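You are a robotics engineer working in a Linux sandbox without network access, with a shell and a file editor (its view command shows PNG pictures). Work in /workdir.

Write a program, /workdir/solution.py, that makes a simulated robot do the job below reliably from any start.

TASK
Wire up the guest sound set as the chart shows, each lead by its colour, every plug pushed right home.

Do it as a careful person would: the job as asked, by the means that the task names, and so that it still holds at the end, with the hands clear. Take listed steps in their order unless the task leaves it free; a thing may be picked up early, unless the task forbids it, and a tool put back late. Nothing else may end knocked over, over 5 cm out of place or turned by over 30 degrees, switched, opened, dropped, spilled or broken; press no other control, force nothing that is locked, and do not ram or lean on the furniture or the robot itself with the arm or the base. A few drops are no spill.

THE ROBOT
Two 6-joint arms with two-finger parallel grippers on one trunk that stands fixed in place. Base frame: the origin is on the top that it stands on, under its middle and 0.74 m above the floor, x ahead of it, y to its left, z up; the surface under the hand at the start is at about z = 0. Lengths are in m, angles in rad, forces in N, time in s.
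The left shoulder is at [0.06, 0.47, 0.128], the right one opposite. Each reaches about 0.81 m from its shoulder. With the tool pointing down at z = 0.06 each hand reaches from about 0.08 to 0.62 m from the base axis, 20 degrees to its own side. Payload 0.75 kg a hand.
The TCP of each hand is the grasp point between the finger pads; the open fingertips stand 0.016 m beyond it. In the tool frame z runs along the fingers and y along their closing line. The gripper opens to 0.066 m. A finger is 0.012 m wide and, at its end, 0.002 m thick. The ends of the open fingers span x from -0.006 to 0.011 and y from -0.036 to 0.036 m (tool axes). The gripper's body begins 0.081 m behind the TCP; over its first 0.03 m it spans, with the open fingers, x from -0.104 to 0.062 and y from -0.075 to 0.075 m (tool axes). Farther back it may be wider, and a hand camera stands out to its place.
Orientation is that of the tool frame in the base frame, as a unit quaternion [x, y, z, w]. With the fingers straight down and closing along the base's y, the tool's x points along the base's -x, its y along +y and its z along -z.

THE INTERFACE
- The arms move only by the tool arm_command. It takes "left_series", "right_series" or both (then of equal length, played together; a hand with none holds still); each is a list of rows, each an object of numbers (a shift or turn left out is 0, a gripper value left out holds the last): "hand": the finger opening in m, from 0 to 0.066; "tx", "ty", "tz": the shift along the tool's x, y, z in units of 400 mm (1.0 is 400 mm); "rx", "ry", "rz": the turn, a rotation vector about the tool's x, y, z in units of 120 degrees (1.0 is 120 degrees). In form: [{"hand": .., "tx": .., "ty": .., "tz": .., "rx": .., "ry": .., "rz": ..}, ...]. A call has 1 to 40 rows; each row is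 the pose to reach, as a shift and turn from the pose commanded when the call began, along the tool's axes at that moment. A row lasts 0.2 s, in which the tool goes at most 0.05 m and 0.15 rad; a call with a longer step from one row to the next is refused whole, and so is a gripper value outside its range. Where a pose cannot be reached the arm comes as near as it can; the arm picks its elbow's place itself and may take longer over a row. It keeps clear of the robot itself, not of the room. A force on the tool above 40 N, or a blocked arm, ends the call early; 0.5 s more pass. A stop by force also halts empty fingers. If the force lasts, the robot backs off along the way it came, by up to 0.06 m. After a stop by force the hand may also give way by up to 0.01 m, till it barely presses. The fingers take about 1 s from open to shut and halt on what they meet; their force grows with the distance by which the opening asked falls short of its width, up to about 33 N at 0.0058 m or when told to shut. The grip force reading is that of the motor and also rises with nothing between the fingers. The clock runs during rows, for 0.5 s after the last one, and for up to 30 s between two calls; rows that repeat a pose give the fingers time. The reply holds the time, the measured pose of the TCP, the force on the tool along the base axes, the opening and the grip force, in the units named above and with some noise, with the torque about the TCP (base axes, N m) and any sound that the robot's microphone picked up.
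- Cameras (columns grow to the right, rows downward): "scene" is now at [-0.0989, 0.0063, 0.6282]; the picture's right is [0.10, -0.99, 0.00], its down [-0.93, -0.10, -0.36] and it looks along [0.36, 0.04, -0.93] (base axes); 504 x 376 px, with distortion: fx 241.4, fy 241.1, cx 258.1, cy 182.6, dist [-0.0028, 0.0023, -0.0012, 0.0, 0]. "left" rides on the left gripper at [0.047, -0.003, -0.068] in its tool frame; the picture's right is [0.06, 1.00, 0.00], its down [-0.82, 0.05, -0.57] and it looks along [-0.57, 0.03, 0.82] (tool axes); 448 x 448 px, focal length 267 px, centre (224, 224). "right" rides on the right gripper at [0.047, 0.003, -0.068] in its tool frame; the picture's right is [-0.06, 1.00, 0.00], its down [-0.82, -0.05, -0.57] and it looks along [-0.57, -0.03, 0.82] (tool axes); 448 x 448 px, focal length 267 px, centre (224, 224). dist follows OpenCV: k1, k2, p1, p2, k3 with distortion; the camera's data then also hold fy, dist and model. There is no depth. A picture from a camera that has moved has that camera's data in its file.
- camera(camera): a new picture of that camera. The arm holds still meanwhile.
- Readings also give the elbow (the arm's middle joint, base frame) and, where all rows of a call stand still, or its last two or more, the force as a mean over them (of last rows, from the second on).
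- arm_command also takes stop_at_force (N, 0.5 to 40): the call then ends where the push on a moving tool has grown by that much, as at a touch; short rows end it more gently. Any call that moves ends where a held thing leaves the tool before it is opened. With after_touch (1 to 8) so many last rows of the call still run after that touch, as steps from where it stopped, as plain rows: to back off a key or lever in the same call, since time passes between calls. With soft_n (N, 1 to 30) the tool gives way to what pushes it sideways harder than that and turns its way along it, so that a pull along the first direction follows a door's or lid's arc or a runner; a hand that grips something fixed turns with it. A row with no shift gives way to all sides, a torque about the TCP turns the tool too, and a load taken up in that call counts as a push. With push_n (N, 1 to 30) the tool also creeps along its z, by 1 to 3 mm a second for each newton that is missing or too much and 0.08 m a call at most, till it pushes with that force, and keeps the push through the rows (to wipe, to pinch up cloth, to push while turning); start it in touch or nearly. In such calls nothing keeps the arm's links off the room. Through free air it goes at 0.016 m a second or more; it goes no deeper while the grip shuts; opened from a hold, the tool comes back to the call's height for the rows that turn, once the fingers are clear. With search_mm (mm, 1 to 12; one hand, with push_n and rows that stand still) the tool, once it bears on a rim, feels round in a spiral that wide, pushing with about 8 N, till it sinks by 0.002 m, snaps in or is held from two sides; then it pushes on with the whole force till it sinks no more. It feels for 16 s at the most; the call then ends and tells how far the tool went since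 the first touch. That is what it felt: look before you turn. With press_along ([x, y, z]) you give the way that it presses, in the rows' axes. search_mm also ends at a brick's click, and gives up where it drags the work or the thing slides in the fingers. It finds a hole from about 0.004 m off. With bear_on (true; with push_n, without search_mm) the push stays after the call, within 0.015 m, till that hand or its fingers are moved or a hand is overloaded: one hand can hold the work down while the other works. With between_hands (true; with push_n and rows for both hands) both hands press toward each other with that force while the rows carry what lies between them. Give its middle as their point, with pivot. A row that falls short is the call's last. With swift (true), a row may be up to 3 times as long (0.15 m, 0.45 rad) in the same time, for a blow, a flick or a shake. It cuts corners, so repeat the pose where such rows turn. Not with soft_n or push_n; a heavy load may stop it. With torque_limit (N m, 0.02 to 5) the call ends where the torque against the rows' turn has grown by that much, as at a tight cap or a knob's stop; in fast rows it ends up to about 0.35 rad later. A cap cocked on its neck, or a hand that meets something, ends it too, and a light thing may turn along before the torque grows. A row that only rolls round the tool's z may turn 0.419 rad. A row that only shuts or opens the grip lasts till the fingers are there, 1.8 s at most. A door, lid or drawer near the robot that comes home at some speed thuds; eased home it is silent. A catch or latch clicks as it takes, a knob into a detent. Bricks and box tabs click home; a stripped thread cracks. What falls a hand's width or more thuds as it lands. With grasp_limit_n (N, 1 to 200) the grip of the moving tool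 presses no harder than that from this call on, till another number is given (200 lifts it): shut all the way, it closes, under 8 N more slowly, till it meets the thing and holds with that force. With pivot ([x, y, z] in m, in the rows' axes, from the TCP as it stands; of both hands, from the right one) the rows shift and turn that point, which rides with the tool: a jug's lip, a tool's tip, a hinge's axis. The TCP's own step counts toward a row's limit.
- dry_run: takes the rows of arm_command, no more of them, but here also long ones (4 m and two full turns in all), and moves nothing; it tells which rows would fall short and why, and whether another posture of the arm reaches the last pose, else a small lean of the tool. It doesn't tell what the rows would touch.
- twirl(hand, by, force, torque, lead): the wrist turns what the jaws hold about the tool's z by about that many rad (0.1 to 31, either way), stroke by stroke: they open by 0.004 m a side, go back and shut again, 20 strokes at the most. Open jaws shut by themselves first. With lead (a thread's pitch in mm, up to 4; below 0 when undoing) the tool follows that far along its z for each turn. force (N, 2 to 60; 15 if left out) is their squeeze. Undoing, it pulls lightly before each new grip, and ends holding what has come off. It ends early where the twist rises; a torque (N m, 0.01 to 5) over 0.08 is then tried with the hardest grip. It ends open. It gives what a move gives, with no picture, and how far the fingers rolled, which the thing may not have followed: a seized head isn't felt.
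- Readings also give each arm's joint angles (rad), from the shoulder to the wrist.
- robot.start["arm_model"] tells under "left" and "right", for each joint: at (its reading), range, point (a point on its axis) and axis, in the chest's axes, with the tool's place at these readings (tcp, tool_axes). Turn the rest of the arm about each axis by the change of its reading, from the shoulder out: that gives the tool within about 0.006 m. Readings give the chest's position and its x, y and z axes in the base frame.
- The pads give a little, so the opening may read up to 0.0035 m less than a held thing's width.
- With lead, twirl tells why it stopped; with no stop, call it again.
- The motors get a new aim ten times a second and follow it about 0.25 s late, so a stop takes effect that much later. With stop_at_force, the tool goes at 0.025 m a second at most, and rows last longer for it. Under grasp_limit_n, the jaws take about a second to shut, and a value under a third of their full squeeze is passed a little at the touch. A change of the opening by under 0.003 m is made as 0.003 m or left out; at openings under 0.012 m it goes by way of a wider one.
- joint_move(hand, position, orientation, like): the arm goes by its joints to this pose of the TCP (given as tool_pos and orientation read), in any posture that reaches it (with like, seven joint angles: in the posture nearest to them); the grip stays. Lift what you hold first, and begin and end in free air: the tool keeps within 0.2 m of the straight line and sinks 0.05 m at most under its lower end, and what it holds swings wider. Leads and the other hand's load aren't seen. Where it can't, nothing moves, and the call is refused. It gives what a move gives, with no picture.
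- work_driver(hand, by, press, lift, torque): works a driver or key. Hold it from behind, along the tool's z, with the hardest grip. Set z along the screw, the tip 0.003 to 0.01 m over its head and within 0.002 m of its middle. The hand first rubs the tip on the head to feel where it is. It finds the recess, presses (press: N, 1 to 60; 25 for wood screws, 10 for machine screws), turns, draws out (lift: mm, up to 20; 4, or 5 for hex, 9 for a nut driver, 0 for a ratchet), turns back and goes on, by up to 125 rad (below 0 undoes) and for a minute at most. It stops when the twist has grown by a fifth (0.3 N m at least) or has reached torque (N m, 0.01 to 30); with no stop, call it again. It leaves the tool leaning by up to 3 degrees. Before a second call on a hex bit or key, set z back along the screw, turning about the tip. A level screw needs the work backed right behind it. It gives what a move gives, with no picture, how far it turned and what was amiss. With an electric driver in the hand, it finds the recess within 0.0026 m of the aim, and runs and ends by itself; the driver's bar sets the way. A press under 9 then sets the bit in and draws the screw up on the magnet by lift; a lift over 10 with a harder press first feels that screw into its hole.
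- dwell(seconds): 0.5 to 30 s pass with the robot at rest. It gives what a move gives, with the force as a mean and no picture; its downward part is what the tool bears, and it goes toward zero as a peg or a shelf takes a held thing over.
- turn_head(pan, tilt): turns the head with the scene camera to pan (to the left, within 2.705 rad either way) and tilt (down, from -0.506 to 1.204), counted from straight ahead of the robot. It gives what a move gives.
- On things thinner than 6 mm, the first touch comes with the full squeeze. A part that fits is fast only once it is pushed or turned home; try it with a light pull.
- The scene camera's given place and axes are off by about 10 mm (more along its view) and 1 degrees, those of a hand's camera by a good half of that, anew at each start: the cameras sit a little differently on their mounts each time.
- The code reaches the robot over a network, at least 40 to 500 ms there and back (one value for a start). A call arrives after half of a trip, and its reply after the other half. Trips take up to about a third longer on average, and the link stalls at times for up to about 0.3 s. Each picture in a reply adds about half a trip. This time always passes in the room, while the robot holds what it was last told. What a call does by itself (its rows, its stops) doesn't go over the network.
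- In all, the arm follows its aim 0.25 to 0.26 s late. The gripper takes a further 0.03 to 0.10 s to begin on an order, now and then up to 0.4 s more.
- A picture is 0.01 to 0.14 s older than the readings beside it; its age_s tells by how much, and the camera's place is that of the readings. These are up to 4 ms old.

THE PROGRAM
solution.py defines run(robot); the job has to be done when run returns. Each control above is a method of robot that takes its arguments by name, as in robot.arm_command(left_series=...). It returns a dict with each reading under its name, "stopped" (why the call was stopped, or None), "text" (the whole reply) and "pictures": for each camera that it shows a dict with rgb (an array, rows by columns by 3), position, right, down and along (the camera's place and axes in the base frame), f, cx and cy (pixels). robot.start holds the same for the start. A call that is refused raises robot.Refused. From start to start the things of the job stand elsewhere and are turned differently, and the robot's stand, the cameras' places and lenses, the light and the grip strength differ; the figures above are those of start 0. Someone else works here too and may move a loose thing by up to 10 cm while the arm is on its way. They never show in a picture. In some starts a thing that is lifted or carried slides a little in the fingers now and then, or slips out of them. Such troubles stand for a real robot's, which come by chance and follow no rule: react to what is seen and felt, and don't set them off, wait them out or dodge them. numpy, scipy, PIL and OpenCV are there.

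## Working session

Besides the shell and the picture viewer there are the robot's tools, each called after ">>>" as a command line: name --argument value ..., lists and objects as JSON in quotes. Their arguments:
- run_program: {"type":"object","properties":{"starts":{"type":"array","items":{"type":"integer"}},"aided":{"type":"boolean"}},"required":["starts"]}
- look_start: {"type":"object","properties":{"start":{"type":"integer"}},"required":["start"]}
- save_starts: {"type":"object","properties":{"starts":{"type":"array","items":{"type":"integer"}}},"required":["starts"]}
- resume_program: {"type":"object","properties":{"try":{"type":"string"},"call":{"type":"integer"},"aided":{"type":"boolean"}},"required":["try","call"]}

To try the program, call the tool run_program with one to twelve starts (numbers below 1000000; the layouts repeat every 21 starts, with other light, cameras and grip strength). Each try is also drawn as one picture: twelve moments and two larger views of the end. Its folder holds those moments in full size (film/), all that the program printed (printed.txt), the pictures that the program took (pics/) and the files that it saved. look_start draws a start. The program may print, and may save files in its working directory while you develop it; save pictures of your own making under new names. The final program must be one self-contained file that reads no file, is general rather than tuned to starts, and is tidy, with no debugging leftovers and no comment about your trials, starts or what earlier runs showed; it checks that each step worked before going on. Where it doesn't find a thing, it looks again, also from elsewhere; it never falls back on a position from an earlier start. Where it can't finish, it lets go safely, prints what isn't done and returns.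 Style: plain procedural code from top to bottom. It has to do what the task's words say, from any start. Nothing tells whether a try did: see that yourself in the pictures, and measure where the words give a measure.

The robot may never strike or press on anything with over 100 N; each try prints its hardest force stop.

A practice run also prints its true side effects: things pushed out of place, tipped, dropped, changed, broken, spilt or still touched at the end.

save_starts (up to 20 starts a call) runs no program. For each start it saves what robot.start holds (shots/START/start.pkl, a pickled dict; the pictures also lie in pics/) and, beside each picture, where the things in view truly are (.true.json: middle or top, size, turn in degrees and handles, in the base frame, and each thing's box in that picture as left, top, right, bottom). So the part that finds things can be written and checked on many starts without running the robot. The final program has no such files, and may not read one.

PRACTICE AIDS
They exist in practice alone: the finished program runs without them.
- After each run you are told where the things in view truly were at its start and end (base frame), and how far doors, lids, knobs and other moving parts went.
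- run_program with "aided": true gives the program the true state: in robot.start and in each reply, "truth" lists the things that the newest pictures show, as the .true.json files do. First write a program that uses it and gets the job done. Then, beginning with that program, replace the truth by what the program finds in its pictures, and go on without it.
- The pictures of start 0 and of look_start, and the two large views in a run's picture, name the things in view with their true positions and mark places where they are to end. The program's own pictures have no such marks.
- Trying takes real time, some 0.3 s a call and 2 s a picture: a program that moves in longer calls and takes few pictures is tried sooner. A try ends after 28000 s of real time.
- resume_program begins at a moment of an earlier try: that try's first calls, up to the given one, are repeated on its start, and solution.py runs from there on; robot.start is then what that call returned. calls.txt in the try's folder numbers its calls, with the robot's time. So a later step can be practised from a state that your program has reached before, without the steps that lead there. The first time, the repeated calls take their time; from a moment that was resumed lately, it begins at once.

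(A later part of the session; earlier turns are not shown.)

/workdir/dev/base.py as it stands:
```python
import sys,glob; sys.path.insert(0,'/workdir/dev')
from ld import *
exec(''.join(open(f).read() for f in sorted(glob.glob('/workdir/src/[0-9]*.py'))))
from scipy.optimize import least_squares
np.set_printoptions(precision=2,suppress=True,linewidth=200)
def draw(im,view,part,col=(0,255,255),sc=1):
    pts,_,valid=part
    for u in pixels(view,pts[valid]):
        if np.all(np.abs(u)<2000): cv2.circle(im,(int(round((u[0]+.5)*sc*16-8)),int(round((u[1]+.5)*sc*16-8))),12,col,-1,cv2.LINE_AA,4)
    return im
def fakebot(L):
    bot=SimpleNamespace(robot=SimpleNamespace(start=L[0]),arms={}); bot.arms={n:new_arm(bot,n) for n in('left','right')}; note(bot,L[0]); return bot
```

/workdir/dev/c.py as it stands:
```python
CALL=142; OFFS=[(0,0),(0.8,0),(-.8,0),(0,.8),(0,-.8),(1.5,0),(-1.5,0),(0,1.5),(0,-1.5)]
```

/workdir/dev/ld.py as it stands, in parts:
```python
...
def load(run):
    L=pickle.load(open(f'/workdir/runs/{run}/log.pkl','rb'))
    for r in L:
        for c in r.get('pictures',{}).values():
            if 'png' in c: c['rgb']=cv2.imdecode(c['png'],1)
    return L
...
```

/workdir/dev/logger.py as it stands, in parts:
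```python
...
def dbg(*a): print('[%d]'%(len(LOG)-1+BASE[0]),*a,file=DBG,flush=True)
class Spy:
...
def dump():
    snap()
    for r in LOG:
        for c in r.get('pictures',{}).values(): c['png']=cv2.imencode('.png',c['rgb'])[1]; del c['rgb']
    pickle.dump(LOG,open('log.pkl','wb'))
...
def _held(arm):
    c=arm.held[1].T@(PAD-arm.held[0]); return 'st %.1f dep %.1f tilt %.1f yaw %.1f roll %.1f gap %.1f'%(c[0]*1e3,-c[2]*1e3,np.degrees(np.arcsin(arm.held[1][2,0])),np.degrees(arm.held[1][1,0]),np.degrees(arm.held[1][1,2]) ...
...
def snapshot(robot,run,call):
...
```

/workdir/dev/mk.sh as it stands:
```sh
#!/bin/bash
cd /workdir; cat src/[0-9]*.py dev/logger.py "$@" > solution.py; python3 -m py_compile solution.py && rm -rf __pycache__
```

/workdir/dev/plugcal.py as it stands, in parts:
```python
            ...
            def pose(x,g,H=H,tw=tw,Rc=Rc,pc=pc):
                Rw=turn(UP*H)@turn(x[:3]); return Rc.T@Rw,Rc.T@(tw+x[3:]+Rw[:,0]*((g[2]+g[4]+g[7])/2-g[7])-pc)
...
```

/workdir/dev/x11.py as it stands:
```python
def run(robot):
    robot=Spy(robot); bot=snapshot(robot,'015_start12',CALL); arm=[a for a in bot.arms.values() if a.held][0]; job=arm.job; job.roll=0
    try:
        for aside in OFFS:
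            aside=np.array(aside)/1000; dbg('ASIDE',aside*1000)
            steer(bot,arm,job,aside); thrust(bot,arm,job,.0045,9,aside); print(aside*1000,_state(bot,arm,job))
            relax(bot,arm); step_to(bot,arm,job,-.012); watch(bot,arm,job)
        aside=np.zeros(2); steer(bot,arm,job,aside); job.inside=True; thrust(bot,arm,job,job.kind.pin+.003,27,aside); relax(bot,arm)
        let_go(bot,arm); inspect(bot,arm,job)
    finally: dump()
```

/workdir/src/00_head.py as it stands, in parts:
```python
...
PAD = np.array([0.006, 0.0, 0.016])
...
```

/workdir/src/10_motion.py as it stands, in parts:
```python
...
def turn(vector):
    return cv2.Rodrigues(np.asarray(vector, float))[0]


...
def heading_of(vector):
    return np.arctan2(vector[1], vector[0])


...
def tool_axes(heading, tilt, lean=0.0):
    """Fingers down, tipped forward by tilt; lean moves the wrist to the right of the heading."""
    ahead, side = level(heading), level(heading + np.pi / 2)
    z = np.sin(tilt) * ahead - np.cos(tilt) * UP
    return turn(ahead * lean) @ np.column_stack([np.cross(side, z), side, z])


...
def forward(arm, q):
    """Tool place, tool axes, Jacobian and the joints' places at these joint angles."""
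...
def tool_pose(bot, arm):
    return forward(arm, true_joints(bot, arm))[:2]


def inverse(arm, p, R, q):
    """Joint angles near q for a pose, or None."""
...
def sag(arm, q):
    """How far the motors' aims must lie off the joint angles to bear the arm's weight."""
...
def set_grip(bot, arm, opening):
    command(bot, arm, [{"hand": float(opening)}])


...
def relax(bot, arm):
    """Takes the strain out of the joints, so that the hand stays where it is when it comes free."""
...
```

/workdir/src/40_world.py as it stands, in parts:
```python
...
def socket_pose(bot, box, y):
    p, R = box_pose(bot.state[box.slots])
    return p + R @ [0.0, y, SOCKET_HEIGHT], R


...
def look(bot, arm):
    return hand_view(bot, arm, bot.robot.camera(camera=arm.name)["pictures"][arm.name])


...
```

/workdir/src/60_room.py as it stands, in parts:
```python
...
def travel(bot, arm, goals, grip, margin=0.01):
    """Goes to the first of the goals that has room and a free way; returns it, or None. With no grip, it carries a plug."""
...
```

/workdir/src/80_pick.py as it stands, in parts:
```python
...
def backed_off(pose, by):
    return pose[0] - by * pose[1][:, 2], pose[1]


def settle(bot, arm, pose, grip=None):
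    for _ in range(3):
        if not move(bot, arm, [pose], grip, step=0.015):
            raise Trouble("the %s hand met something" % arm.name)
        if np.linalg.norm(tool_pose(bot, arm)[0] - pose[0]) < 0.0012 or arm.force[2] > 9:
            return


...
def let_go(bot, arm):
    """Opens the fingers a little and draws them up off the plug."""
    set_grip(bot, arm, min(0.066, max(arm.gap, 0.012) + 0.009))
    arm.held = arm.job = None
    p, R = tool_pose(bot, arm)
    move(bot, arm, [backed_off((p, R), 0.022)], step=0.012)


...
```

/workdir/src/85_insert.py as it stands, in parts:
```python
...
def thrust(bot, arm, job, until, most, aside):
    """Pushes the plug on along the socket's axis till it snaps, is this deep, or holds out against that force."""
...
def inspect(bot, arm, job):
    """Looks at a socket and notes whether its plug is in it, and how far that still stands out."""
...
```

View /workdir/view/m.png

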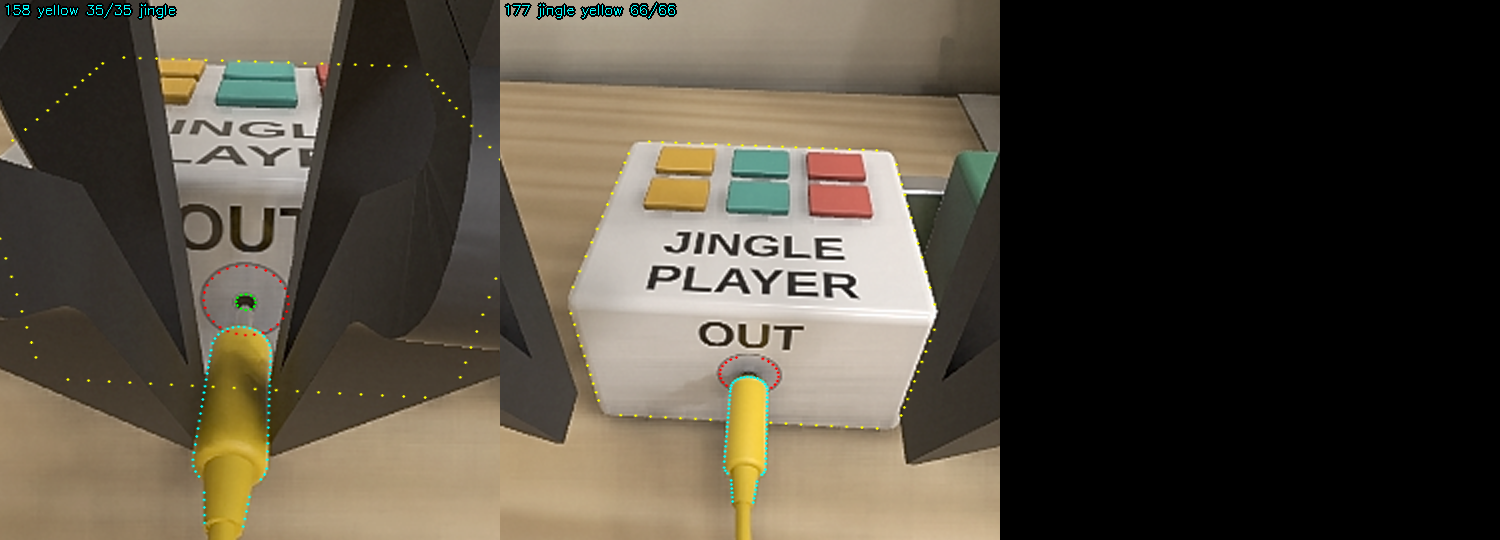

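```bash
cd /workdir && cat > dev/x12.py <<'E'
def shove(bot,arm,job):
    s,S=socket_pose(bot,job.box,job.y); pose=(s-job.out*S[:,0],S)
    R=tool_axes(heading_of(S[:,0]),np.radians(20)); goal=(pose[0]-.0385*S[:,0]+.0045*R[:,2]-R@PAD,R)
    travel(bot,arm,[backed_off(goal,.015)],.02,.002); settle(bot,arm,goal)
    p,R=tool_pose(bot,arm); arm.job,arm.held=job,(R.T@(pose[0]-p)*[1,0,1],R.T@pose[1])
    set_grip(bot,arm,0); dbg('gap',arm.gap,_held(arm)); look(bot,arm)
    thrust(bot,arm,job,job.kind.pin+.006,33,np.zeros(2)); look(bot,arm); relax(bot,arm); let_go(bot,arm)
def run(robot):
    robot=Spy(robot); bot=snapshot(robot,'015_start12',142); BASE[0]=319; arm=bot.arms['left']; job=arm.job; job.roll=0; arm.held=arm.job=None; job.inside=True
    try:
        inspect(bot,arm,job); shove(bot,arm,job); inspect(bot,arm,job)
    finally: dump(); print(open('dbg.txt').read())
E
dev/mk.sh dev/x12.py
```

```text
(no output)
```

>>> resume_program --try "018_start12" --call 319 --aided true

```text
start 12: the program ran to its end; ended at 516 s after 20 calls; force stops 0; side effects: none; picture: runs/019_start12/film.png
truly, at the start (base frame, m): yellow lead middle [0.129, 0.25, 0.003]; yellow plug middle [0.134, 0.106, 0.006], turned -170.0 degrees; yellow plug middle [0.175, 0.113, 0.006], turned -170.0 degrees; red lead middle [0.231, 0.188, 0.003]; red plug middle [0.248, 0.038, 0.007], turned -166.0 degrees; red plug middle [0.288, 0.048, 0.007], turned -165.0 degrees; blue lead middle [0.217, -0.299, 0.003]; blue plug middle [0.23, -0.148, 0.007], turned -13.0 degrees; blue plug middle [0.272, -0.157, 0.007], turned -13.0 degrees; purple lead middle [0.107, -0.198, 0.003]; purple plug middle [0.096, -0.057, 0.006], turned -4.0 degrees; purple plug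 middle [0.138, -0.061, 0.006], turned -4.0 degrees; mic preamp middle [0.322, 0.21, 0.037], turned -88.0 degrees; headphone amp middle [0.359, -0.178, 0.037], turned -99.0 degrees; audio interface middle [0.379, 0.014, 0.039], turned -90.0 degrees; field recorder middle [0.346, -0.313, 0.031], turned -108.0 degrees
truly, at the end (base frame, m): yellow lead middle [0.13, 0.276, 0.007]; yellow plug middle [0.128, 0.098, 0.006], turned -151.0 degrees; yellow plug middle [0.318, 0.335, 0.03], turned -90.0 degrees; red lead middle [0.208, 0.201, 0.013]; red plug middle [0.305, 0.046, 0.028], turned -93.0 degrees; red plug middle [0.315, 0.212, 0.03], turned -91.0 degrees; blue lead middle [0.217, -0.299, 0.003]; blue plug middle [0.23, -0.148, 0.007], turned -13.0 degrees; blue plug middle [0.272, -0.157, 0.007], turned -13.0 degrees; purple lead middle [0.107, -0.198, 0.003]; purple plug middle [0.096, -0.057, 0.006], turned -4.0 degrees; purple plug middle [0.138, -0.061, 0.006], turned -4.0 degrees; jingle player middle [0.381, 0.335, 0.032], turned -90.0 degrees; mic preamp middle [0.379, 0.211, 0.037], turned -91.0 degrees; field recorder middle [0.381, -0.322, 0.031], turned -90.0 degrees; audio interface middle [0.381, 0.014, 0.039], turned -90.0 degrees
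[321] see_box jingle player True ((59, 59), (15, 17), (0, 0)) 1.4 [323.6 335.9   0.2]
[321] INSPECT yellow jingle player True out 4.1 (66, 66) [(array([313., 335.,  30.]), -90.0, 91)] [(array([381., 335.,  32.]), -90.0, 0)]
[325]   settled [ 1.   0.  -0.5] [-2.8  4.1  0.4]
[326] gap 0.006 st -36.0 dep 4.7 tilt 20.1 yaw -0.7 roll -0.1 gap 6.0
[328]     step   tip [ 8.8 -0.5 -1.6] pad [-0.2 -1.3] rot [ 0.2  0.5 -0.5] F [-9.7  3.   2.4]
[329]     step B tip [ 9.1 -0.2 -1.1] pad [ 0.1 -0.7] rot [ 0.4  0.7 -0.5] F [-7.3 -1.5 -3.4]
[330]     step B tip [ 9.9 -0.5  0. ] pad [-0.7  0.1] rot [-0.2  0.2  0.3] F [-8.9 -1.8  0.1]
[331]     step B tip [10.1 -0.7  0.1] pad [-0.6  0.2] rot [-0.1  0.2 -0.1] F [-15.5   2.1  -2.5]
[332]     step B tip [10.2 -0.9  0.7] pad [-0.8  0.8] rot [-0.1  0.1 -0.2] F [-15.8  -1.5  -3.3]
[333] HEARD snap
[333]     step B tip [14.3 -0.2  2.4] pad [0.1 2. ] rot [-0.1 -0.7 -0.5] F [-18.9   1.5   0.1]
[333]   THRUST True
[335]   relaxed [ 0.3 -0.6  0.9]
[339] see_box jingle player True ((61, 61), (15, 17), (0, 0)) 0.5 [323.6 335.9   0.2]
[339] INSPECT yellow jingle player True out -0.7 (66, 66) [(array([318., 335.,  30.]), -90.0, 90)] [(array([381., 335.,  32.]), -90.0, 0)]
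```

```bash
cd /workdir; echo "CALL=306; OFFS=[(1.2,0),(0,1),(0,-1)]" > dev/c.py; dev/mk.sh dev/c.py dev/x11.py
```

```text
(no output)
```

>>> resume_program --try "015_start12" --call 306 --aided true

```text
start 12: the program ran to its end; ended at 654 s after 87 calls; force stops 1, the hardest at 40 N; side effects: none; picture: runs/020_start12/film.png
truly, at the start (base frame, m): yellow lead middle [0.129, 0.25, 0.003]; yellow plug middle [0.134, 0.106, 0.006], turned -170.0 degrees; yellow plug middle [0.175, 0.113, 0.006], turned -170.0 degrees; red lead middle [0.231, 0.188, 0.003]; red plug middle [0.248, 0.038, 0.007], turned -166.0 degrees; red plug middle [0.288, 0.048, 0.007], turned -165.0 degrees; blue lead middle [0.217, -0.299, 0.003]; blue plug middle [0.23, -0.148, 0.007], turned -13.0 degrees; blue plug middle [0.272, -0.157, 0.007], turned -13.0 degrees; purple lead middle [0.107, -0.198, 0.003]; purple plug middle [0.096, -0.057, 0.006], turned -4.0 degrees; purple plug middle [0.138, -0.061, 0.006], turned -4.0 degrees; mic preamp middle [0.322, 0.21, 0.037], turned -88.0 degrees; headphone amp middle [0.359, -0.178, 0.037], turned -99.0 degrees; audio interface middle [0.379, 0.014, 0.039], turned -90.0 degrees; field recorder middle [0.346, -0.313, 0.031], turned -108.0 degrees
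truly, at the end (base frame, m): yellow lead middle [0.152, 0.231, 0.008]; yellow plug middle [0.248, 0.126, 0.006], turned -90.0 degrees; yellow plug middle [0.311, 0.335, 0.029], turned -89.0 degrees; red lead middle [0.186, 0.182, 0.01]; red plug middle [0.305, 0.046, 0.028], turned -93.0 degrees; red plug middle [0.315, 0.212, 0.03], turned -91.0 degrees; blue lead middle [0.168, -0.117, 0.014]; blue plug middle [0.29, 0.016, 0.007], turned -53.0 degrees; blue plug middle [0.312, -0.18, 0.03], turned -89.0 degrees; purple lead middle [0.174, -0.166, 0.009]; purple plug middle [0.095, -0.053, 0.006], turned -8.0 degrees; purple plug middle [0.315, -0.071, 0.031], turned -89.0 degrees; audio interface middle [0.381, 0.014, 0.039], turned -90.0 degrees; headphone amp middle [0.378, -0.179, 0.037], turned -89.0 degrees; jingle player middle [0.38, 0.335, 0.032], turned -90.0 degrees; wiring chart middle [0.546, -0.017, 0.139], turned -90.0 degrees
[1.2 0. ] tip [ 1.3  0.5 -0.1] pad [ 0.3 -0.1] rot [-0.8  0.   0.4] F [-11.   -9.3  -1.6]
[0. 1.] tip [ 3.1 -0.   0.8] pad [-0.3  0.9] rot [-0.1  0.2  0.5] F [-10.6  -0.6  -9.2]
[ 0. -1.] tip [ 3.1  0.1 -2.2] pad [-0.1 -1.9] rot [-0.8  0.5  0.3] F [-13.5  -9.4   0.9]
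```

```bash
cd /workdir && cat runs/020_start12/dbg.txt | sed -e 's/ yaw.*gap [0-9.]*//' -e 's/((.*))//' | cut -c1-120
```

```text
[306] ASIDE [1.2 0. ]
[308]   watch tip [-16.    0.9  -2.2] [-0.6  0.6  0.3] st -19.1 dep 2.6 tilt 15.5 (40, 40)  F [-2.2 -6.5  0.7]
[310]   watch tip [-7.3  0.7 -0.3] [ 0.1  0.2 -0.1] st -19.0 dep 2.7 tilt 15.8 (39, 40)  F [-2.8 -5.8 -0.5]
[312]   watch tip [-5.3  2.6  0.5] [0.3 0.3 0.1] st -18.9 dep 2.8 tilt 15.9 (39, 40)  F [-3.6 -5.2  0.4]
[314]   watch tip [-3.5  1.5 -1.8] [0.5 0.2 0.2] st -18.9 dep 2.8 tilt 15.7 (40, 40)  F [0.9 3.9 1.5]
[316]   watch tip [-2.3 -0.1  3.6] [-0.   0.2  0.3] st -18.9 dep 2.8 tilt 15.7 (40, 40)  F [ 0.4 -0.6 -2.6]
[318]   watch tip [ 0.   1.1 -0.3] [0.1 1.7 0.4] st -18.7 dep 2.9 tilt 17.3 (39, 40)  F [-3.4 -4.9 -0.1]
[319]     step   tip [ 0.8  0.6 -0.8] pad [ 0.7 -0.8] rot [-0.3  0.1 -0.2] F [-1.   0.6  1.5]
[320]     step B tip [ 1.1  0.4 -0.7] pad [ 0.4 -0.7] rot [-0.5  0.   0.1] F [-7.3 -7.9 -0.6]
[321]     step B tip [ 1.3  0.5 -0.1] pad [ 0.3 -0.1] rot [-0.8  0.   0.4] F [-11.   -9.3  -1.6]
[321]   THRUST False
[322]   relaxed [-0.8 -0.4  1. ]
[324]   watch tip [-9.8 -3.2 -6.6] [-0.5  0.2 -0.4] st -18.8 dep 2.8 tilt 16.9 (40, 40)  F [ 3.8  6.8 -1.7]
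[324] ASIDE [0. 1.]
[326]   watch tip [-8.7 -1.4 -1.5] [-0.9  0.2 -0.3] st -19.0 dep 2.6 tilt 16.8 (40, 40)  F [-2.8 -6.2 -1.1]
[328]   watch tip [-3.7  0.1  1.1] [ 0.1  0.3 -0.2] st -18.9 dep 2.7 tilt 17.1 (40, 40)  F [ 2.7  6.5 -1.2]
[330]     step   tip [1.1 0.2 0.4] pad [0.  0.6] rot [-0.2  0.3  0.3] F [-1.   0.3  2.9]
[331]     step B tip [1.3 0.2 0.5] pad [-0.   0.6] rot [-0.2  0.3  0.5] F [-5.8 -4.  -7.7]
[332]     step B tip [2.2 0.  0.8] pad [-0.2  0.9] rot [-0.2  0.3  0.5] F [-6.1  0.6 -8.1]
[333]     step B tip [ 3.1 -0.   0.8] pad [-0.3  0.9] rot [-0.1  0.2  0.5] F [-10.6  -0.6  -9.2]
[333]   THRUST False
[334]   relaxed [-0.8  0.2  2.5]
[336]   watch tip [-12.6  -3.   -5.3] [-0.4  3.8 -0.3] st -18.6 dep 2.7 tilt 19.9 (36, 36)  F [ 3.5  7.2 -1.2]
[336] ASIDE [ 0. -1.]
[338]   watch tip [-7.7 -0.1 -0.6] [-0.2  0.6 -0. ] st -18.5 dep 2.8 tilt 20.3 (36, 36)  F [ 2.8  5.  -1.6]
[340]   watch tip [-3.1  2.8 -0.1] [0.2 0.5 0.3] st -18.5 dep 2.8 tilt 20.2 (36, 36)  F [-3.  -5.8 -0.2]
[342]   watch tip [-2.2 -1.8 -0.9] [0.2 0.6 0.1] st -18.4 dep 2.9 tilt 20.3 (36, 36)  F [ 2.5  6.3 -1.9]
[344]   watch tip [-1.5 -0.5 -0.6] [-0.   0.7  0.3] st -18.4 dep 2.9 tilt 20.3 (36, 36)  F [-2.3 -5.5 -0.1]
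[347]   watch tip [-7.3 -0.2 -1.5] [0.1 0.3 0.2] st -18.6 dep 2.7 tilt 20.1 (36, 36)  F [-3.4 -4.8  0.5]
[349]   watch tip [-4.6  1.6 -0.1] [0.2 0.5 0.4] st -18.3 dep 2.9 tilt 20.4 (36, 36)  F [-4.4 -5.9 -0.5]
[351]   watch tip [-3.2 -2.2 -1.8] [-0.3  0.4  0.6] st -18.4 dep 2.9 tilt 20.2 (36, 36)  F [ 2.8  6.7 -1. ]
[353]   watch tip [-2.1 -0.1  0.5] [0.1 0.9 0.1] st -18.3 dep 2.9 tilt 20.5 (36, 36)  F [-3.  -5.7 -0.8]
[355]   watch tip [ 0.3 -0.3 -1.2] [ 0.3 -2.9  0. ] st -18.4 dep 3.0 tilt 17.9 (38, 38)  F [1.7 0.3 1.9]
[356]     step   tip [ 0.5 -0.1 -1.9] pad [-0.2 -1.8] rot [-0.3  0.3  0.2] F [-2.6 -6.   0.3]
[357]     step B tip [ 0.9 -0.8 -1.3] pad [-0.9 -1.1] rot [-0.5  0.4  0.2] F [-4.8 -1.8 -8.1]
[358]     step B tip [ 2.5 -0.3 -1.4] pad [-0.5 -1.3] rot [-0.5  0.3  0.3] F [-10.   -6.8  -0.9]
[359]     step   tip [ 3.1  0.1 -2.2] pad [-0.1 -1.9] rot [-0.8  0.5  0.3] F [-13.5  -9.4   0.9]
[359]   THRUST False
[361]   relaxed [-0.6 -2.2  1.8]
[363]   watch tip [-13.1  -2.7  -4.8] [-1.3 -2.5 -0.1] st -19.0 dep 2.6 tilt 14.8 (41, 41)  F [ 4.4  6.3 -1.3]
[365]   watch tip [-4.6 -1.5 -0.3] [ 0.2  0.3 -0.3] st -19.0 dep 2.7 tilt 15.4 (41, 41)  F [-0.6 -0.9 -3.9]
[367]   watch tip [-3.1  0.8 -0.5] [ 0.2  0.6 -0.1] st -19.0 dep 2.7 tilt 15.3 (41, 41)  F [-3.2 -5.4  0.6]
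[369]   watch tip [-2.1  1.1  0.9] [ 0.5  0.7 -0.1] st -18.9 dep 2.7 tilt 15.3 (41, 41)  F [-0.4  2.3 -2.5]
[371]   watch tip [-1.2 -3.  -2.1] [-0.3  1.1 -0.1] st -18.9 dep 2.7 tilt 16.8 (40, 41)  F [0.6 0.6 2.7]
[374]   watch tip [-8.3  0.3 -1.3] [-0.2  0.1 -0.2] st -19.0 dep 2.6 tilt 16.7 (40, 40)  F [-3.2 -5.9 -0.3]
[376]   watch tip [-4.6 -1.7 -0.7] [-0.6  0.1 -0.1] st -19.0 dep 2.5 tilt 16.6 (39, 40)  F [-3.7 -5.3 -1. ]
[378]   watch tip [-2.3  0.4  0.1] [-0.2  0.3 -0.1] st -18.9 dep 2.6 tilt 16.9 (40, 40)  F [-4.1 -5.9  0. ]
[379]     step   tip [ 0.2  0.9 -0.5] pad [ 0.9 -0.3] rot [-0.3  0.4 -0.1] F [-1.7 -3.3 -0.2]
[380]     step   tip [ 0.9  1.1 -0.5] pad [ 1.1 -0.3] rot [-0.3  0.4  0.1] F [-4.  -7.2  0.4]
[381]     step B tip [ 1.3  1.  -0.7] pad [ 0.7 -0.5] rot [-0.3  0.5  0.5] F [-0.4  6.9 -3.4]
[382]     step B tip [ 2.8  0.3 -0.7] pad [-0.  -0.6] rot [-0.2  0.2  0.7] F [-1.9  8.2 -5.7]
[383]     step   tip [ 2.8  0.2 -0.6] pad [-0.1 -0.4] rot [-0.4  0.4  0.7] F [-9.  -3.7 -4.3]
[384]     step B tip [ 2.9  0.3 -1. ] pad [ 0.2 -0.8] rot [-0.2  0.4  0.2] F [-5.6  7.  -6.8]
[385]     step B tip [ 4.6  0.1 -0.2] pad [ 0.  -0.1] rot [-0.1  0.1  0.2] F [-8.5  4.7 -8.2]
[386]     step   tip [ 4.5  0.2 -0.2] pad [ 0.  -0.2] rot [-0.2  0.2  0.4] F [-14.6  -5.2  -3.7]
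[387]     step B tip [ 5.3  0.7 -0.2] pad [ 0.6 -0.1] rot [0.  0.2 0.2] F [-13.8   3.6  -7.4]
[388] HEARD snap
[388]     step B tip [9.4 0.6 1.1] pad [0.4 0.9] rot [ 0.2 -0.4  0.4] F [-15.4   2.4 -11.4]
[388]   THRUST True
[389]   relaxed [-0.1  1.8  0.6]
[393] see_box audio interface True  0.8 [324.3  16.    0.3]
[393] INSPECT purple audio interface True out -0.6 (62, 62) [(array([315., -71.,  31.]), -89.0, 87)] [(array([381.,  14.
```

```bash
cd /workdir && cat > dev/small2.py <<'E'
exec(open('/workdir/dev/base.py').read())
np.set_printoptions(precision=0,suppress=True,linewidth=200,formatter={'float':lambda v:'%4.0f'%v})
run,h,lo,hi=sys.argv[1],sys.argv[2],int(sys.argv[3]),int(sys.argv[4])
L=load(run)
for a,r in zip(L,L[1:]):
    if r['call']!='arm_command' or not lo<=r['n']<=hi or h+'_series' not in r['args']: continue
    arm=a['bot'].arms[h]; after=r['bot'].arms[h]; w=r['args'][h+'_series'][-1]; q0=arm.q+arm.slack+sag(arm,arm.q); o=forward(arm,q0)[:2]
    qc=inverse(arm,o[0]+o[1]@(np.array([w.get(k,0) for k in('tx','ty','tz')])*.4),o[1]@turn(np.array([w.get(k,0) for k in('rx','ry','rz')])*np.radians(120)),q0)
    tau=-forward(arm,after.q)[2].T@np.r_[after.force,after.moment]
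    print(r['n'],'dcmd',(qc-q0)*1000,'dq',(after.q-arm.q)*1000,'slack',after.slack*1000,'tau',tau*10)
print(after.band*1000)
E
python3 dev/small2.py 020_start12 right 307 377 | grep -v -E "^(319|320|321|322|330|331|332|333|334|356|357|358|359|360|361) "
```

```text
307 dcmd [ -23   15  -47   13   12  -25] dq [ -18   19  -33    7   14  -17] slack [  -5   13   -6    4    1   -4] tau [   6   -2  -20    0  -13   -0]
309 dcmd [ -13    1   -7  -14  -10   -2] dq [ -15    2   -7   -7   -9   -2] slack [  -5   13   -7   -3   -1   -4] tau [   3   -7  -23   -2  -13   -1]
311 dcmd [  -6    4   -9    8    5   -8] dq [  -2    4  -10    0    2   -5] slack [  -5   13   -7    4    1   -4] tau [  -2   -3  -19   -3  -11    0]
313 dcmd [  -6   -0   16    0   -6   -5] dq [  -5    1    5    1  -11   -5] slack [  -5   13    6    4   -1   -4] tau [  -5    9   16   -0    7   -1]
315 dcmd [  -3  -29  -15    1    7   -5] dq [  -4   -8   -4    2   16   -9] slack [  -5  -11   -6    4    1   -4] tau [   3  -12   -8    0   -0    0]
317 dcmd [  -1   33   -4   -9   -9   10] dq [  -3   10   -5   -2   -9    0] slack [  -5   11   -6   -4   -1    5] tau [  -2   -6  -21   -3  -12    0]
323 dcmd [  32  -41   46  -15  -47   45] dq [  18  -17   40   -7  -47   36] slack [   4  -11    5   -4   -1    5] tau [  -1   -2   21    2   14    0]
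325 dcmd [ -15   24  -42   14   29  -27] dq [   0    0  -19    5   25  -10] slack [  -7   12   -5    4    1   -5] tau [   4  -10  -25   -2  -13   -0]
327 dcmd [  -8  -29   16    3  -17  -13] dq [ -11   -4   -4    6  -14  -12] slack [  -7  -12   10    4   -2   -7] tau [  -4   -1   19    0   13   -1]
329 dcmd [  -6   28  -26    1   -0   -7] dq [  -7    4   -7    0   -6   -6] slack [  -7   12  -11    4   -2   -7] tau [  -3   -7  -24   -4  -14   -0]
335 dcmd [  36  -26   38   -9   -5   41] dq [  26   -7   29   -2    2   40] slack [   7  -12   12   -4   -2    7] tau [  -4    1   24    2   16    1]
337 dcmd [  18   -3   12  -80  -25   62] dq [  18   -6   13  -77  -24   60] slack [   7  -12   12   -4   -2    7] tau [  -1   -3   14    1   10    0]
339 dcmd [ -20   29  -29   10   -1  -23] dq [  -9    7  -14    5   -4  -16] slack [  -6   11   -9    3   -2   -4] tau [   2   -5  -21   -2  -12    0]
341 dcmd [  -5  -27   29   -7   -8   -2] dq [  -5   -8   15   -2   -7    0] slack [  -6  -10    7   -3   -2   -4] tau [  -4   -3   17   -0   13   -1]
343 dcmd [  -1   26  -25    6    7   -3] dq [  -2    5   -8    4    7   -7] slack [  -6   10   -7    2    1   -4] tau [   4   -5  -19   -1  -11   -0]
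345 dcmd [  39  -32   36   -8    0   40] dq [  30   -9   17   -7    2   35] slack [   5  -10    8   -2    1    4] tau [   0   -5   16    2   13    0]
346 dcmd [ -25   26  -24    5   -5  -24] dq [ -16    2   -4    0   -9  -12] slack [  -5   11   -9    2   -1   -4] tau [  -1   -3  -19   -4  -12   -1]
348 dcmd [  -7    4   -8    2    4  -10] dq [  -3    5   -8    0    0   -9] slack [  -5   12  -10    2    2   -5] tau [  -3   -8  -25   -5  -13   -0]
350 dcmd [  -5  -25   25   -5   -9   -3] dq [  -7   -3    8    0   -2   -9] slack [  -5  -11    9   -3   -2   -5] tau [  -4    1   21    0   13   -1]
352 dcmd [  -1   28  -31    7   11   -4] dq [  -2    1  -13    7    7    0] slack [  -5   11   -9    2    3   -5] tau [   2   -8  -23   -3  -12   -0]
354 dcmd [  14    6   22  -25  -12   32] dq [   3    7    8  -28  -14   25] slack [   5   13    7   -2   -1    4] tau [   6    9    8    3    1    1]
362 dcmd [  40  -42   56  -18  -29   62] dq [  34  -15   47  -13  -16   57] slack [   7  -13    8   -2   -1    4] tau [   3    0   21    4   13    0]
364 dcmd [ -47   -2  -46   70   12  -80] dq [ -40   -6  -21   60    0  -66] slack [  -4  -13   -8    2    3   -4] tau [  -0  -18  -13   -2   -1   -0]
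366 dcmd [  -2   31  -13    3    4   -6] dq [  -3    9  -18   12    7  -16] slack [  -4   12  -11    4    3   -6] tau [   1   -3  -20   -2  -13   -0]
368 dcmd [  -3  -25    1    0    0   -4] dq [  -4   -3   -1    5   -2   -7] slack [  -4  -11  -11    4    3   -6] tau [  -7  -10   -1   -2    3   -0]
370 dcmd [  12   25   25  -27   -7   24] dq [   6    0   15  -31   -3   25] slack [   4   12    7   -2   -2    4] tau [   0   12    9    2    1    1]
372 dcmd [  36  -40   24  -25   -8   50] dq [  36  -16   21  -25   -5   52] slack [   4  -12    7   -2   -2    4] tau [  -0   -5   17    1   14   -0]
373 dcmd [ -22   32  -24    5   -2  -22] dq [ -12   10  -12    4    0  -16] slack [  -4   11   -6    2   -2   -4] tau [   2   -7  -23   -3  -13   -1]
375 dcmd [  -8    1   -7    2    7  -10] dq [  -9    2   -3    3    5  -14] slack [  -5   11   -6    2    1   -4] tau [  -2   -9  -24   -3  -12   -0]
377 dcmd [  -2    5  -12    2    5   -5] dq [  -3    5  -13    0    3   -3] slack [  -5   11   -6    2    1   -4] tau [  -2   -6  -23   -3  -13    0]
[   5   11    6    2    1    4]
```

```bash
cd /workdir && ls src dev && wc -l src/*.py && cat src/00_head.py src/10_motion.py
```

```text
dev:
an1.py
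an2.py
an3.py
an4.py
base.py
boxcal.py
c.py
col1.py
err1.py
fing.py
fing2.py
fing3.py
kin.py
ld.py
logger.py
mk.sh
mont.py
mounts.pkl
plugcal.py
pnp0.py
poses.pkl
rect0.py
replay.py
show.py
small.py
small2.py
stiff.py
stiff2.py
t_box.py
t_ik.py
t_plug.py
t_scene.py
v1.py
v2.py
x1.py
x10.py
x11.py
x12.py
x2.py
x3.py
x4.py
x5.py
x6.py
x6a.py
x7.py
x8.py
x9.py
x_common.py

src:
00_head.py
10_motion.py
20_edges.py
30_fingers.py
40_world.py
50_plugs.py
55_scene.py
60_room.py
70_boxes.py
80_pick.py
85_insert.py
   50 src/00_head.py
  187 src/10_motion.py
  182 src/20_edges.py
   42 src/30_fingers.py
   99 src/40_world.py
  128 src/50_plugs.py
   57 src/55_scene.py
  121 src/60_room.py
   86 src/70_boxes.py
  189 src/80_pick.py
  100 src/85_insert.py
 1241 total
"""Wires up the guest sound set: four leads, eight plugs, each steered home by the hand's camera."""

from itertools import product
from types import SimpleNamespace

import cv2
import numpy as np
from scipy.spatial.transform import Rotation

UP = np.array([0.0, 0.0, 1.0])
JOINTS = [0, 1, 3, 4, 5, 6]
DEAD_BAND = np.array([0.0062, 0.0098, 0.0068, 0.0026, 0.0017, 0.0056])
STIFFNESS = np.array([80.0, 200.0, 220.0, 42.0, 60.0, 20.0])
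FINGER = np.array([[-0.0161, 0.0046, -0.03], [0.0007, 0.0, 0.016], [0.011, 0.0, 0.016], [0.0181, 0.0171, -0.02]])
PAD = np.array([0.006, 0.0, 0.016])
TRAVEL_HEIGHTS = {False: (0.09, 0.13, 0.2), True: (0.06, 0.085, 0.12)}
ELBOW_ROOM = 0.105

# A box's frame: the middle of its front's lower edge, x into the box. Sockets are (label, y, kind).
BOX_DEPTH, BOX_ROUNDING, SOCKET_HEIGHT = 0.1, 0.0055, 0.0304
BOXES = {
    "jingle player": dict(paint="grey", slides_at=17, width=0.11, height=0.0603, ring=0.00955, sockets=[("OUT", 0.0, "mini")]),
    "mic preamp": dict(paint="green", slides_at=17, width=0.09, height=0.063, ring=0.01015, sockets=[("OUT", 0.0, "jack")]),
    "audio interface": dict(paint="black", slides_at=28, width=0.24, height=0.067, ring=0.01035, sockets=[
        ("AUX", 0.085, "mini"), ("MIC", 0.03, "jack"), ("PHONES", -0.03, "jack"), ("USB", -0.085, "flat")]),
    "headphone amp": dict(paint="orange", slides_at=17, width=0.09, height=0.0635, ring=0.00995, sockets=[("IN", 0.0, "jack")]),
    "field recorder": dict(paint="grey", slides_at=17, width=0.11, height=0.061, ring=0.01002, sockets=[("USB", 0.0, "flat")]),
}

# A plug's frame: the middle of its barrel's front, x along the pin. Sizes across are half sizes.
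BARREL, RELIEF = 0.03, 0.01
KINDS = {
    "mini": SimpleNamespace(flat=False, across=(0.0059, 0.0059), pin=0.014, hole=(0.00219, 0.00219)),
    "jack": SimpleNamespace(flat=False, across=(0.00685, 0.00685), pin=0.03, hole=(0.00363, 0.00363)),
    "flat": SimpleNamespace(flat=True, across=(0.00895, 0.0056), pin=0.009, hole=(0.00663, 0.00281)),
}

# hue: the way from the table's colour in (log red/green, log blue/green); tint: weights that bring the colour out.
COLOURS = {
    "red": SimpleNamespace(hue=(1.05, 0.24), tint=(1.0, -1.2, 0.0)),
    "yellow": SimpleNamespace(hue=(0.0, -1.0), tint=(0.0, 1.0, -1.2)),
    "blue": SimpleNamespace(hue=(-0.9, 0.87), tint=(-1.0, 0.0, 1.0)),
    "purple": SimpleNamespace(hue=(0.55, 1.34), tint=(0.0, -1.0, 1.0)),
}


class Trouble(Exception):
    """A step did not work out."""


# ---------------------------------------------------------------- arms

def turn(vector):
    return cv2.Rodrigues(np.asarray(vector, float))[0]


def turn_of(matrix):
    return Rotation.from_matrix(matrix).as_rotvec()


def unit(vector):
    return vector / np.linalg.norm(vector, axis=-1, keepdims=True)


def level(heading):
    return np.array([np.cos(heading), np.sin(heading), 0.0])


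def heading_of(vector):
    return np.arctan2(vector[1], vector[0])


def wrap(angle):
    return (angle + np.pi) % (2 * np.pi) - np.pi


def tool_axes(heading, tilt, lean=0.0):
    """Fingers down, tipped forward by tilt; lean moves the wrist to the right of the heading."""
    ahead, side = level(heading), level(heading + np.pi / 2)
    z = np.sin(tilt) * ahead - np.cos(tilt) * UP
    return turn(ahead * lean) @ np.column_stack([np.cross(side, z), side, z])


def new_arm(bot, name):
    model, chest = bot.robot.start["arm_model"][name], np.array(bot.robot.start["chest position"])
    return SimpleNamespace(
        name=name, side=1 if name == "left" else -1, slack=np.zeros(6), band=DEAD_BAND, held=None, job=None, mount=None, wood=None, seen_at=None,
        slots=np.arange(6) + (0 if name == "left" else 6),
        at=np.array(model["at"])[JOINTS], range=np.array(model["range"])[JOINTS],
        point=np.array(model["point"])[JOINTS] + chest, axis=unit(np.array(model["axis"])[JOINTS]),
        tcp=np.array(model["tcp"]) + chest,
        axes=Rotation.from_matrix(np.array(model["tool_axes"]).T).as_matrix())


def note(bot, reply):
    """Keeps the readings of a reply."""
    for arm in bot.arms.values():
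        if arm.name + "_tool_pos" in reply:
            arm.q = np.array(reply[arm.name + "_joint angles"])[JOINTS]
            arm.p = np.array(reply[arm.name + "_tool_pos"])
            arm.R = Rotation.from_quat(reply[arm.name + "_orientation"]).as_matrix()
            arm.gap = reply[arm.name + "_finger_gap"]
            arm.force = np.array(reply.get(arm.name + "_mean force", reply[arm.name + "_contact_force"]))
            arm.moment = np.array(reply[arm.name + "_moment"])
    bot.heard = str(reply.get("heard"))
    return reply


def forward(arm, q):
    """Tool place, tool axes, Jacobian and the joints' places at these joint angles."""
    R, t = np.eye(3), np.zeros(3)
    axes, points = np.empty((6, 3)), np.empty((6, 3))
    for i in range(6):
        axes[i], points[i] = R @ arm.axis[i], R @ arm.point[i] + t
        step = turn(axes[i] * (q[i] - arm.at[i]))
        R, t = step @ R, step @ (t - points[i]) + points[i]
    p = R @ arm.tcp + t
    return p, R @ arm.axes, np.vstack([np.cross(axes, p - points).T, axes.T]), points


def true_joints(bot, arm):
    return arm.q + bot.state[arm.slots]


def tool_pose(bot, arm):
    return forward(arm, true_joints(bot, arm))[:2]


def inverse(arm, p, R, q):
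    """Joint angles near q for a pose, or None."""
    q = q.copy()
    for _ in range(30):
        here, axes, jacobian, _ = forward(arm, q)
        miss = np.r_[p - here, turn_of(R @ axes.T)]
        if np.abs(miss).max() < 2e-5:
            return q if np.all((q > arm.range[:, 0] + 0.02) & (q < arm.range[:, 1] - 0.02)) else None
        step = np.linalg.solve(jacobian.T @ jacobian + 1e-6 * np.eye(6), jacobian.T @ miss)
        q += step / max(1.0, np.abs(step).max() / 0.4)
    return None


def sag(arm, q):
    """How far the motors' aims must lie off the joint angles to bear the arm's weight."""
    _, _, jacobian, points = forward(arm, q)
    axes = jacobian[3:].T
    lever = lambda joint, place: np.cross(axes[joint], place - points[joint])[2]
    hand = points[5]
    return np.array([0.0, 0.045 * lever(1, (points[2] + 2 * hand) / 3), 0.028 * lever(2, hand), 0.0, 0.0, 0.0])


def joint_path(arm, q, poses, step=0.035, wait=0):
    """Joint angles, one set a row, along straight lines through the poses; None if out of reach."""
    p0, R0 = forward(arm, q)[:2]
    path = []
    for p, R in poses:
        swing = turn_of(R @ R0.T)
        count = int(max(1, np.ceil(np.linalg.norm(p - p0) / step), np.ceil(np.linalg.norm(swing) / 0.11)))
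        for k in range(1, count + 1):
            last, q = q, inverse(arm, p0 + (p - p0) * k / count, turn(swing * k / count) @ R0, q)
            if q is None or np.abs(q - last).max() > 0.7:
                return None
            path.append(q)
        path += [q] * wait * (count > 1 and p is not poses[-1][0])
        p0, R0 = p, R
    return path


def row_to(origin, pose, grip):
    shift = origin[1].T @ (pose[0] - origin[0]) / 0.4
    swing = turn_of(origin[1].T @ pose[1]) / np.radians(120)
    row = dict(zip(("tx", "ty", "tz", "rx", "ry", "rz"), map(float, np.r_[shift, swing])))
    return row if grip is None else {**row, "hand": float(grip)}


def command(bot, arm, rows, **options):
    return note(bot, bot.robot.arm_command(**{arm.name + "_series": rows}, **options))


def follow(bot, arm, path, grip=None, **options):
    """Plays a joint path. Each joint's aim leads it by the dead band of its friction, which is learnt on the way."""
    for first in range(0, len(path), 18):
        before = q = arm.q
        slack = arm.slack.copy()
        origin = forward(arm, q + slack + sag(arm, q))[:2]
        rows = []
        for goal in np.array(path[first:first + 18]) - bot.state[arm.slots]:
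            moves = np.abs(goal - q) > 0.0006
            slack[moves] = (arm.band * np.sign(goal - q))[moves]
            q = goal
            rows.append(row_to(origin, forward(arm, q + slack + sag(arm, q))[:2], grip))
        if command(bot, arm, rows + rows[-1:], **options)["stopped"]:
            arm.slack = np.zeros(6)
            return False
        if np.abs(q - before).max() < 0.08 and np.linalg.norm(arm.force) < 8:
            learnt = arm.band + 0.35 * (q - arm.q) * np.sign(slack) * (slack * arm.slack < 0)
            arm.band = np.clip(learnt, 0.7 * DEAD_BAND, 1.7 * DEAD_BAND)
        stuck = np.abs(arm.q - before) < 0.0008
        arm.slack = np.clip(slack + np.where(stuck, q - arm.q, 0.0), -arm.band, arm.band)
    return True


def move(bot, arm, poses, grip=None, step=0.035, wait=0, **options):
    """Goes along straight lines through the poses; tells whether nothing stopped it."""
    path = joint_path(arm, true_joints(bot, arm), poses, step, wait)
    if path is None:
        raise Trouble("a pose is out of the %s arm's reach" % arm.name)
    return follow(bot, arm, path, grip, **options)


def shift(bot, arm, by, grip=None, **options):
    p, R = tool_pose(bot, arm)
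    return move(bot, arm, [(p + by, R)], grip, **options)


def set_grip(bot, arm, opening):
    command(bot, arm, [{"hand": float(opening)}])


def press(bot, arm, along, force, rows, **options):
    """Creeps along a direction (tool axes) till it pushes with this force; returns the reply."""
    reply = command(bot, arm, [{}] * rows, push_n=float(force), press_along=[float(v) for v in along], **options)
    arm.slack = np.zeros(6)
    return reply


def relax(bot, arm):
    """Takes the strain out of the joints, so that the hand stays where it is when it comes free."""
    for _ in range(4):
        p, R, jacobian, _ = forward(arm, arm.q)
        give = jacobian.T @ np.r_[arm.force, arm.moment] / STIFFNESS
        path = [forward(arm, arm.q + give * share)[:2] for share in (0.3, 0.6, 0.9, 0.9, 0.9)]
        command(bot, arm, [row_to((p, R), pose, None) for pose in path])
        if np.linalg.norm(arm.force) < 3:
            break
    arm.slack = np.zeros(6)
```

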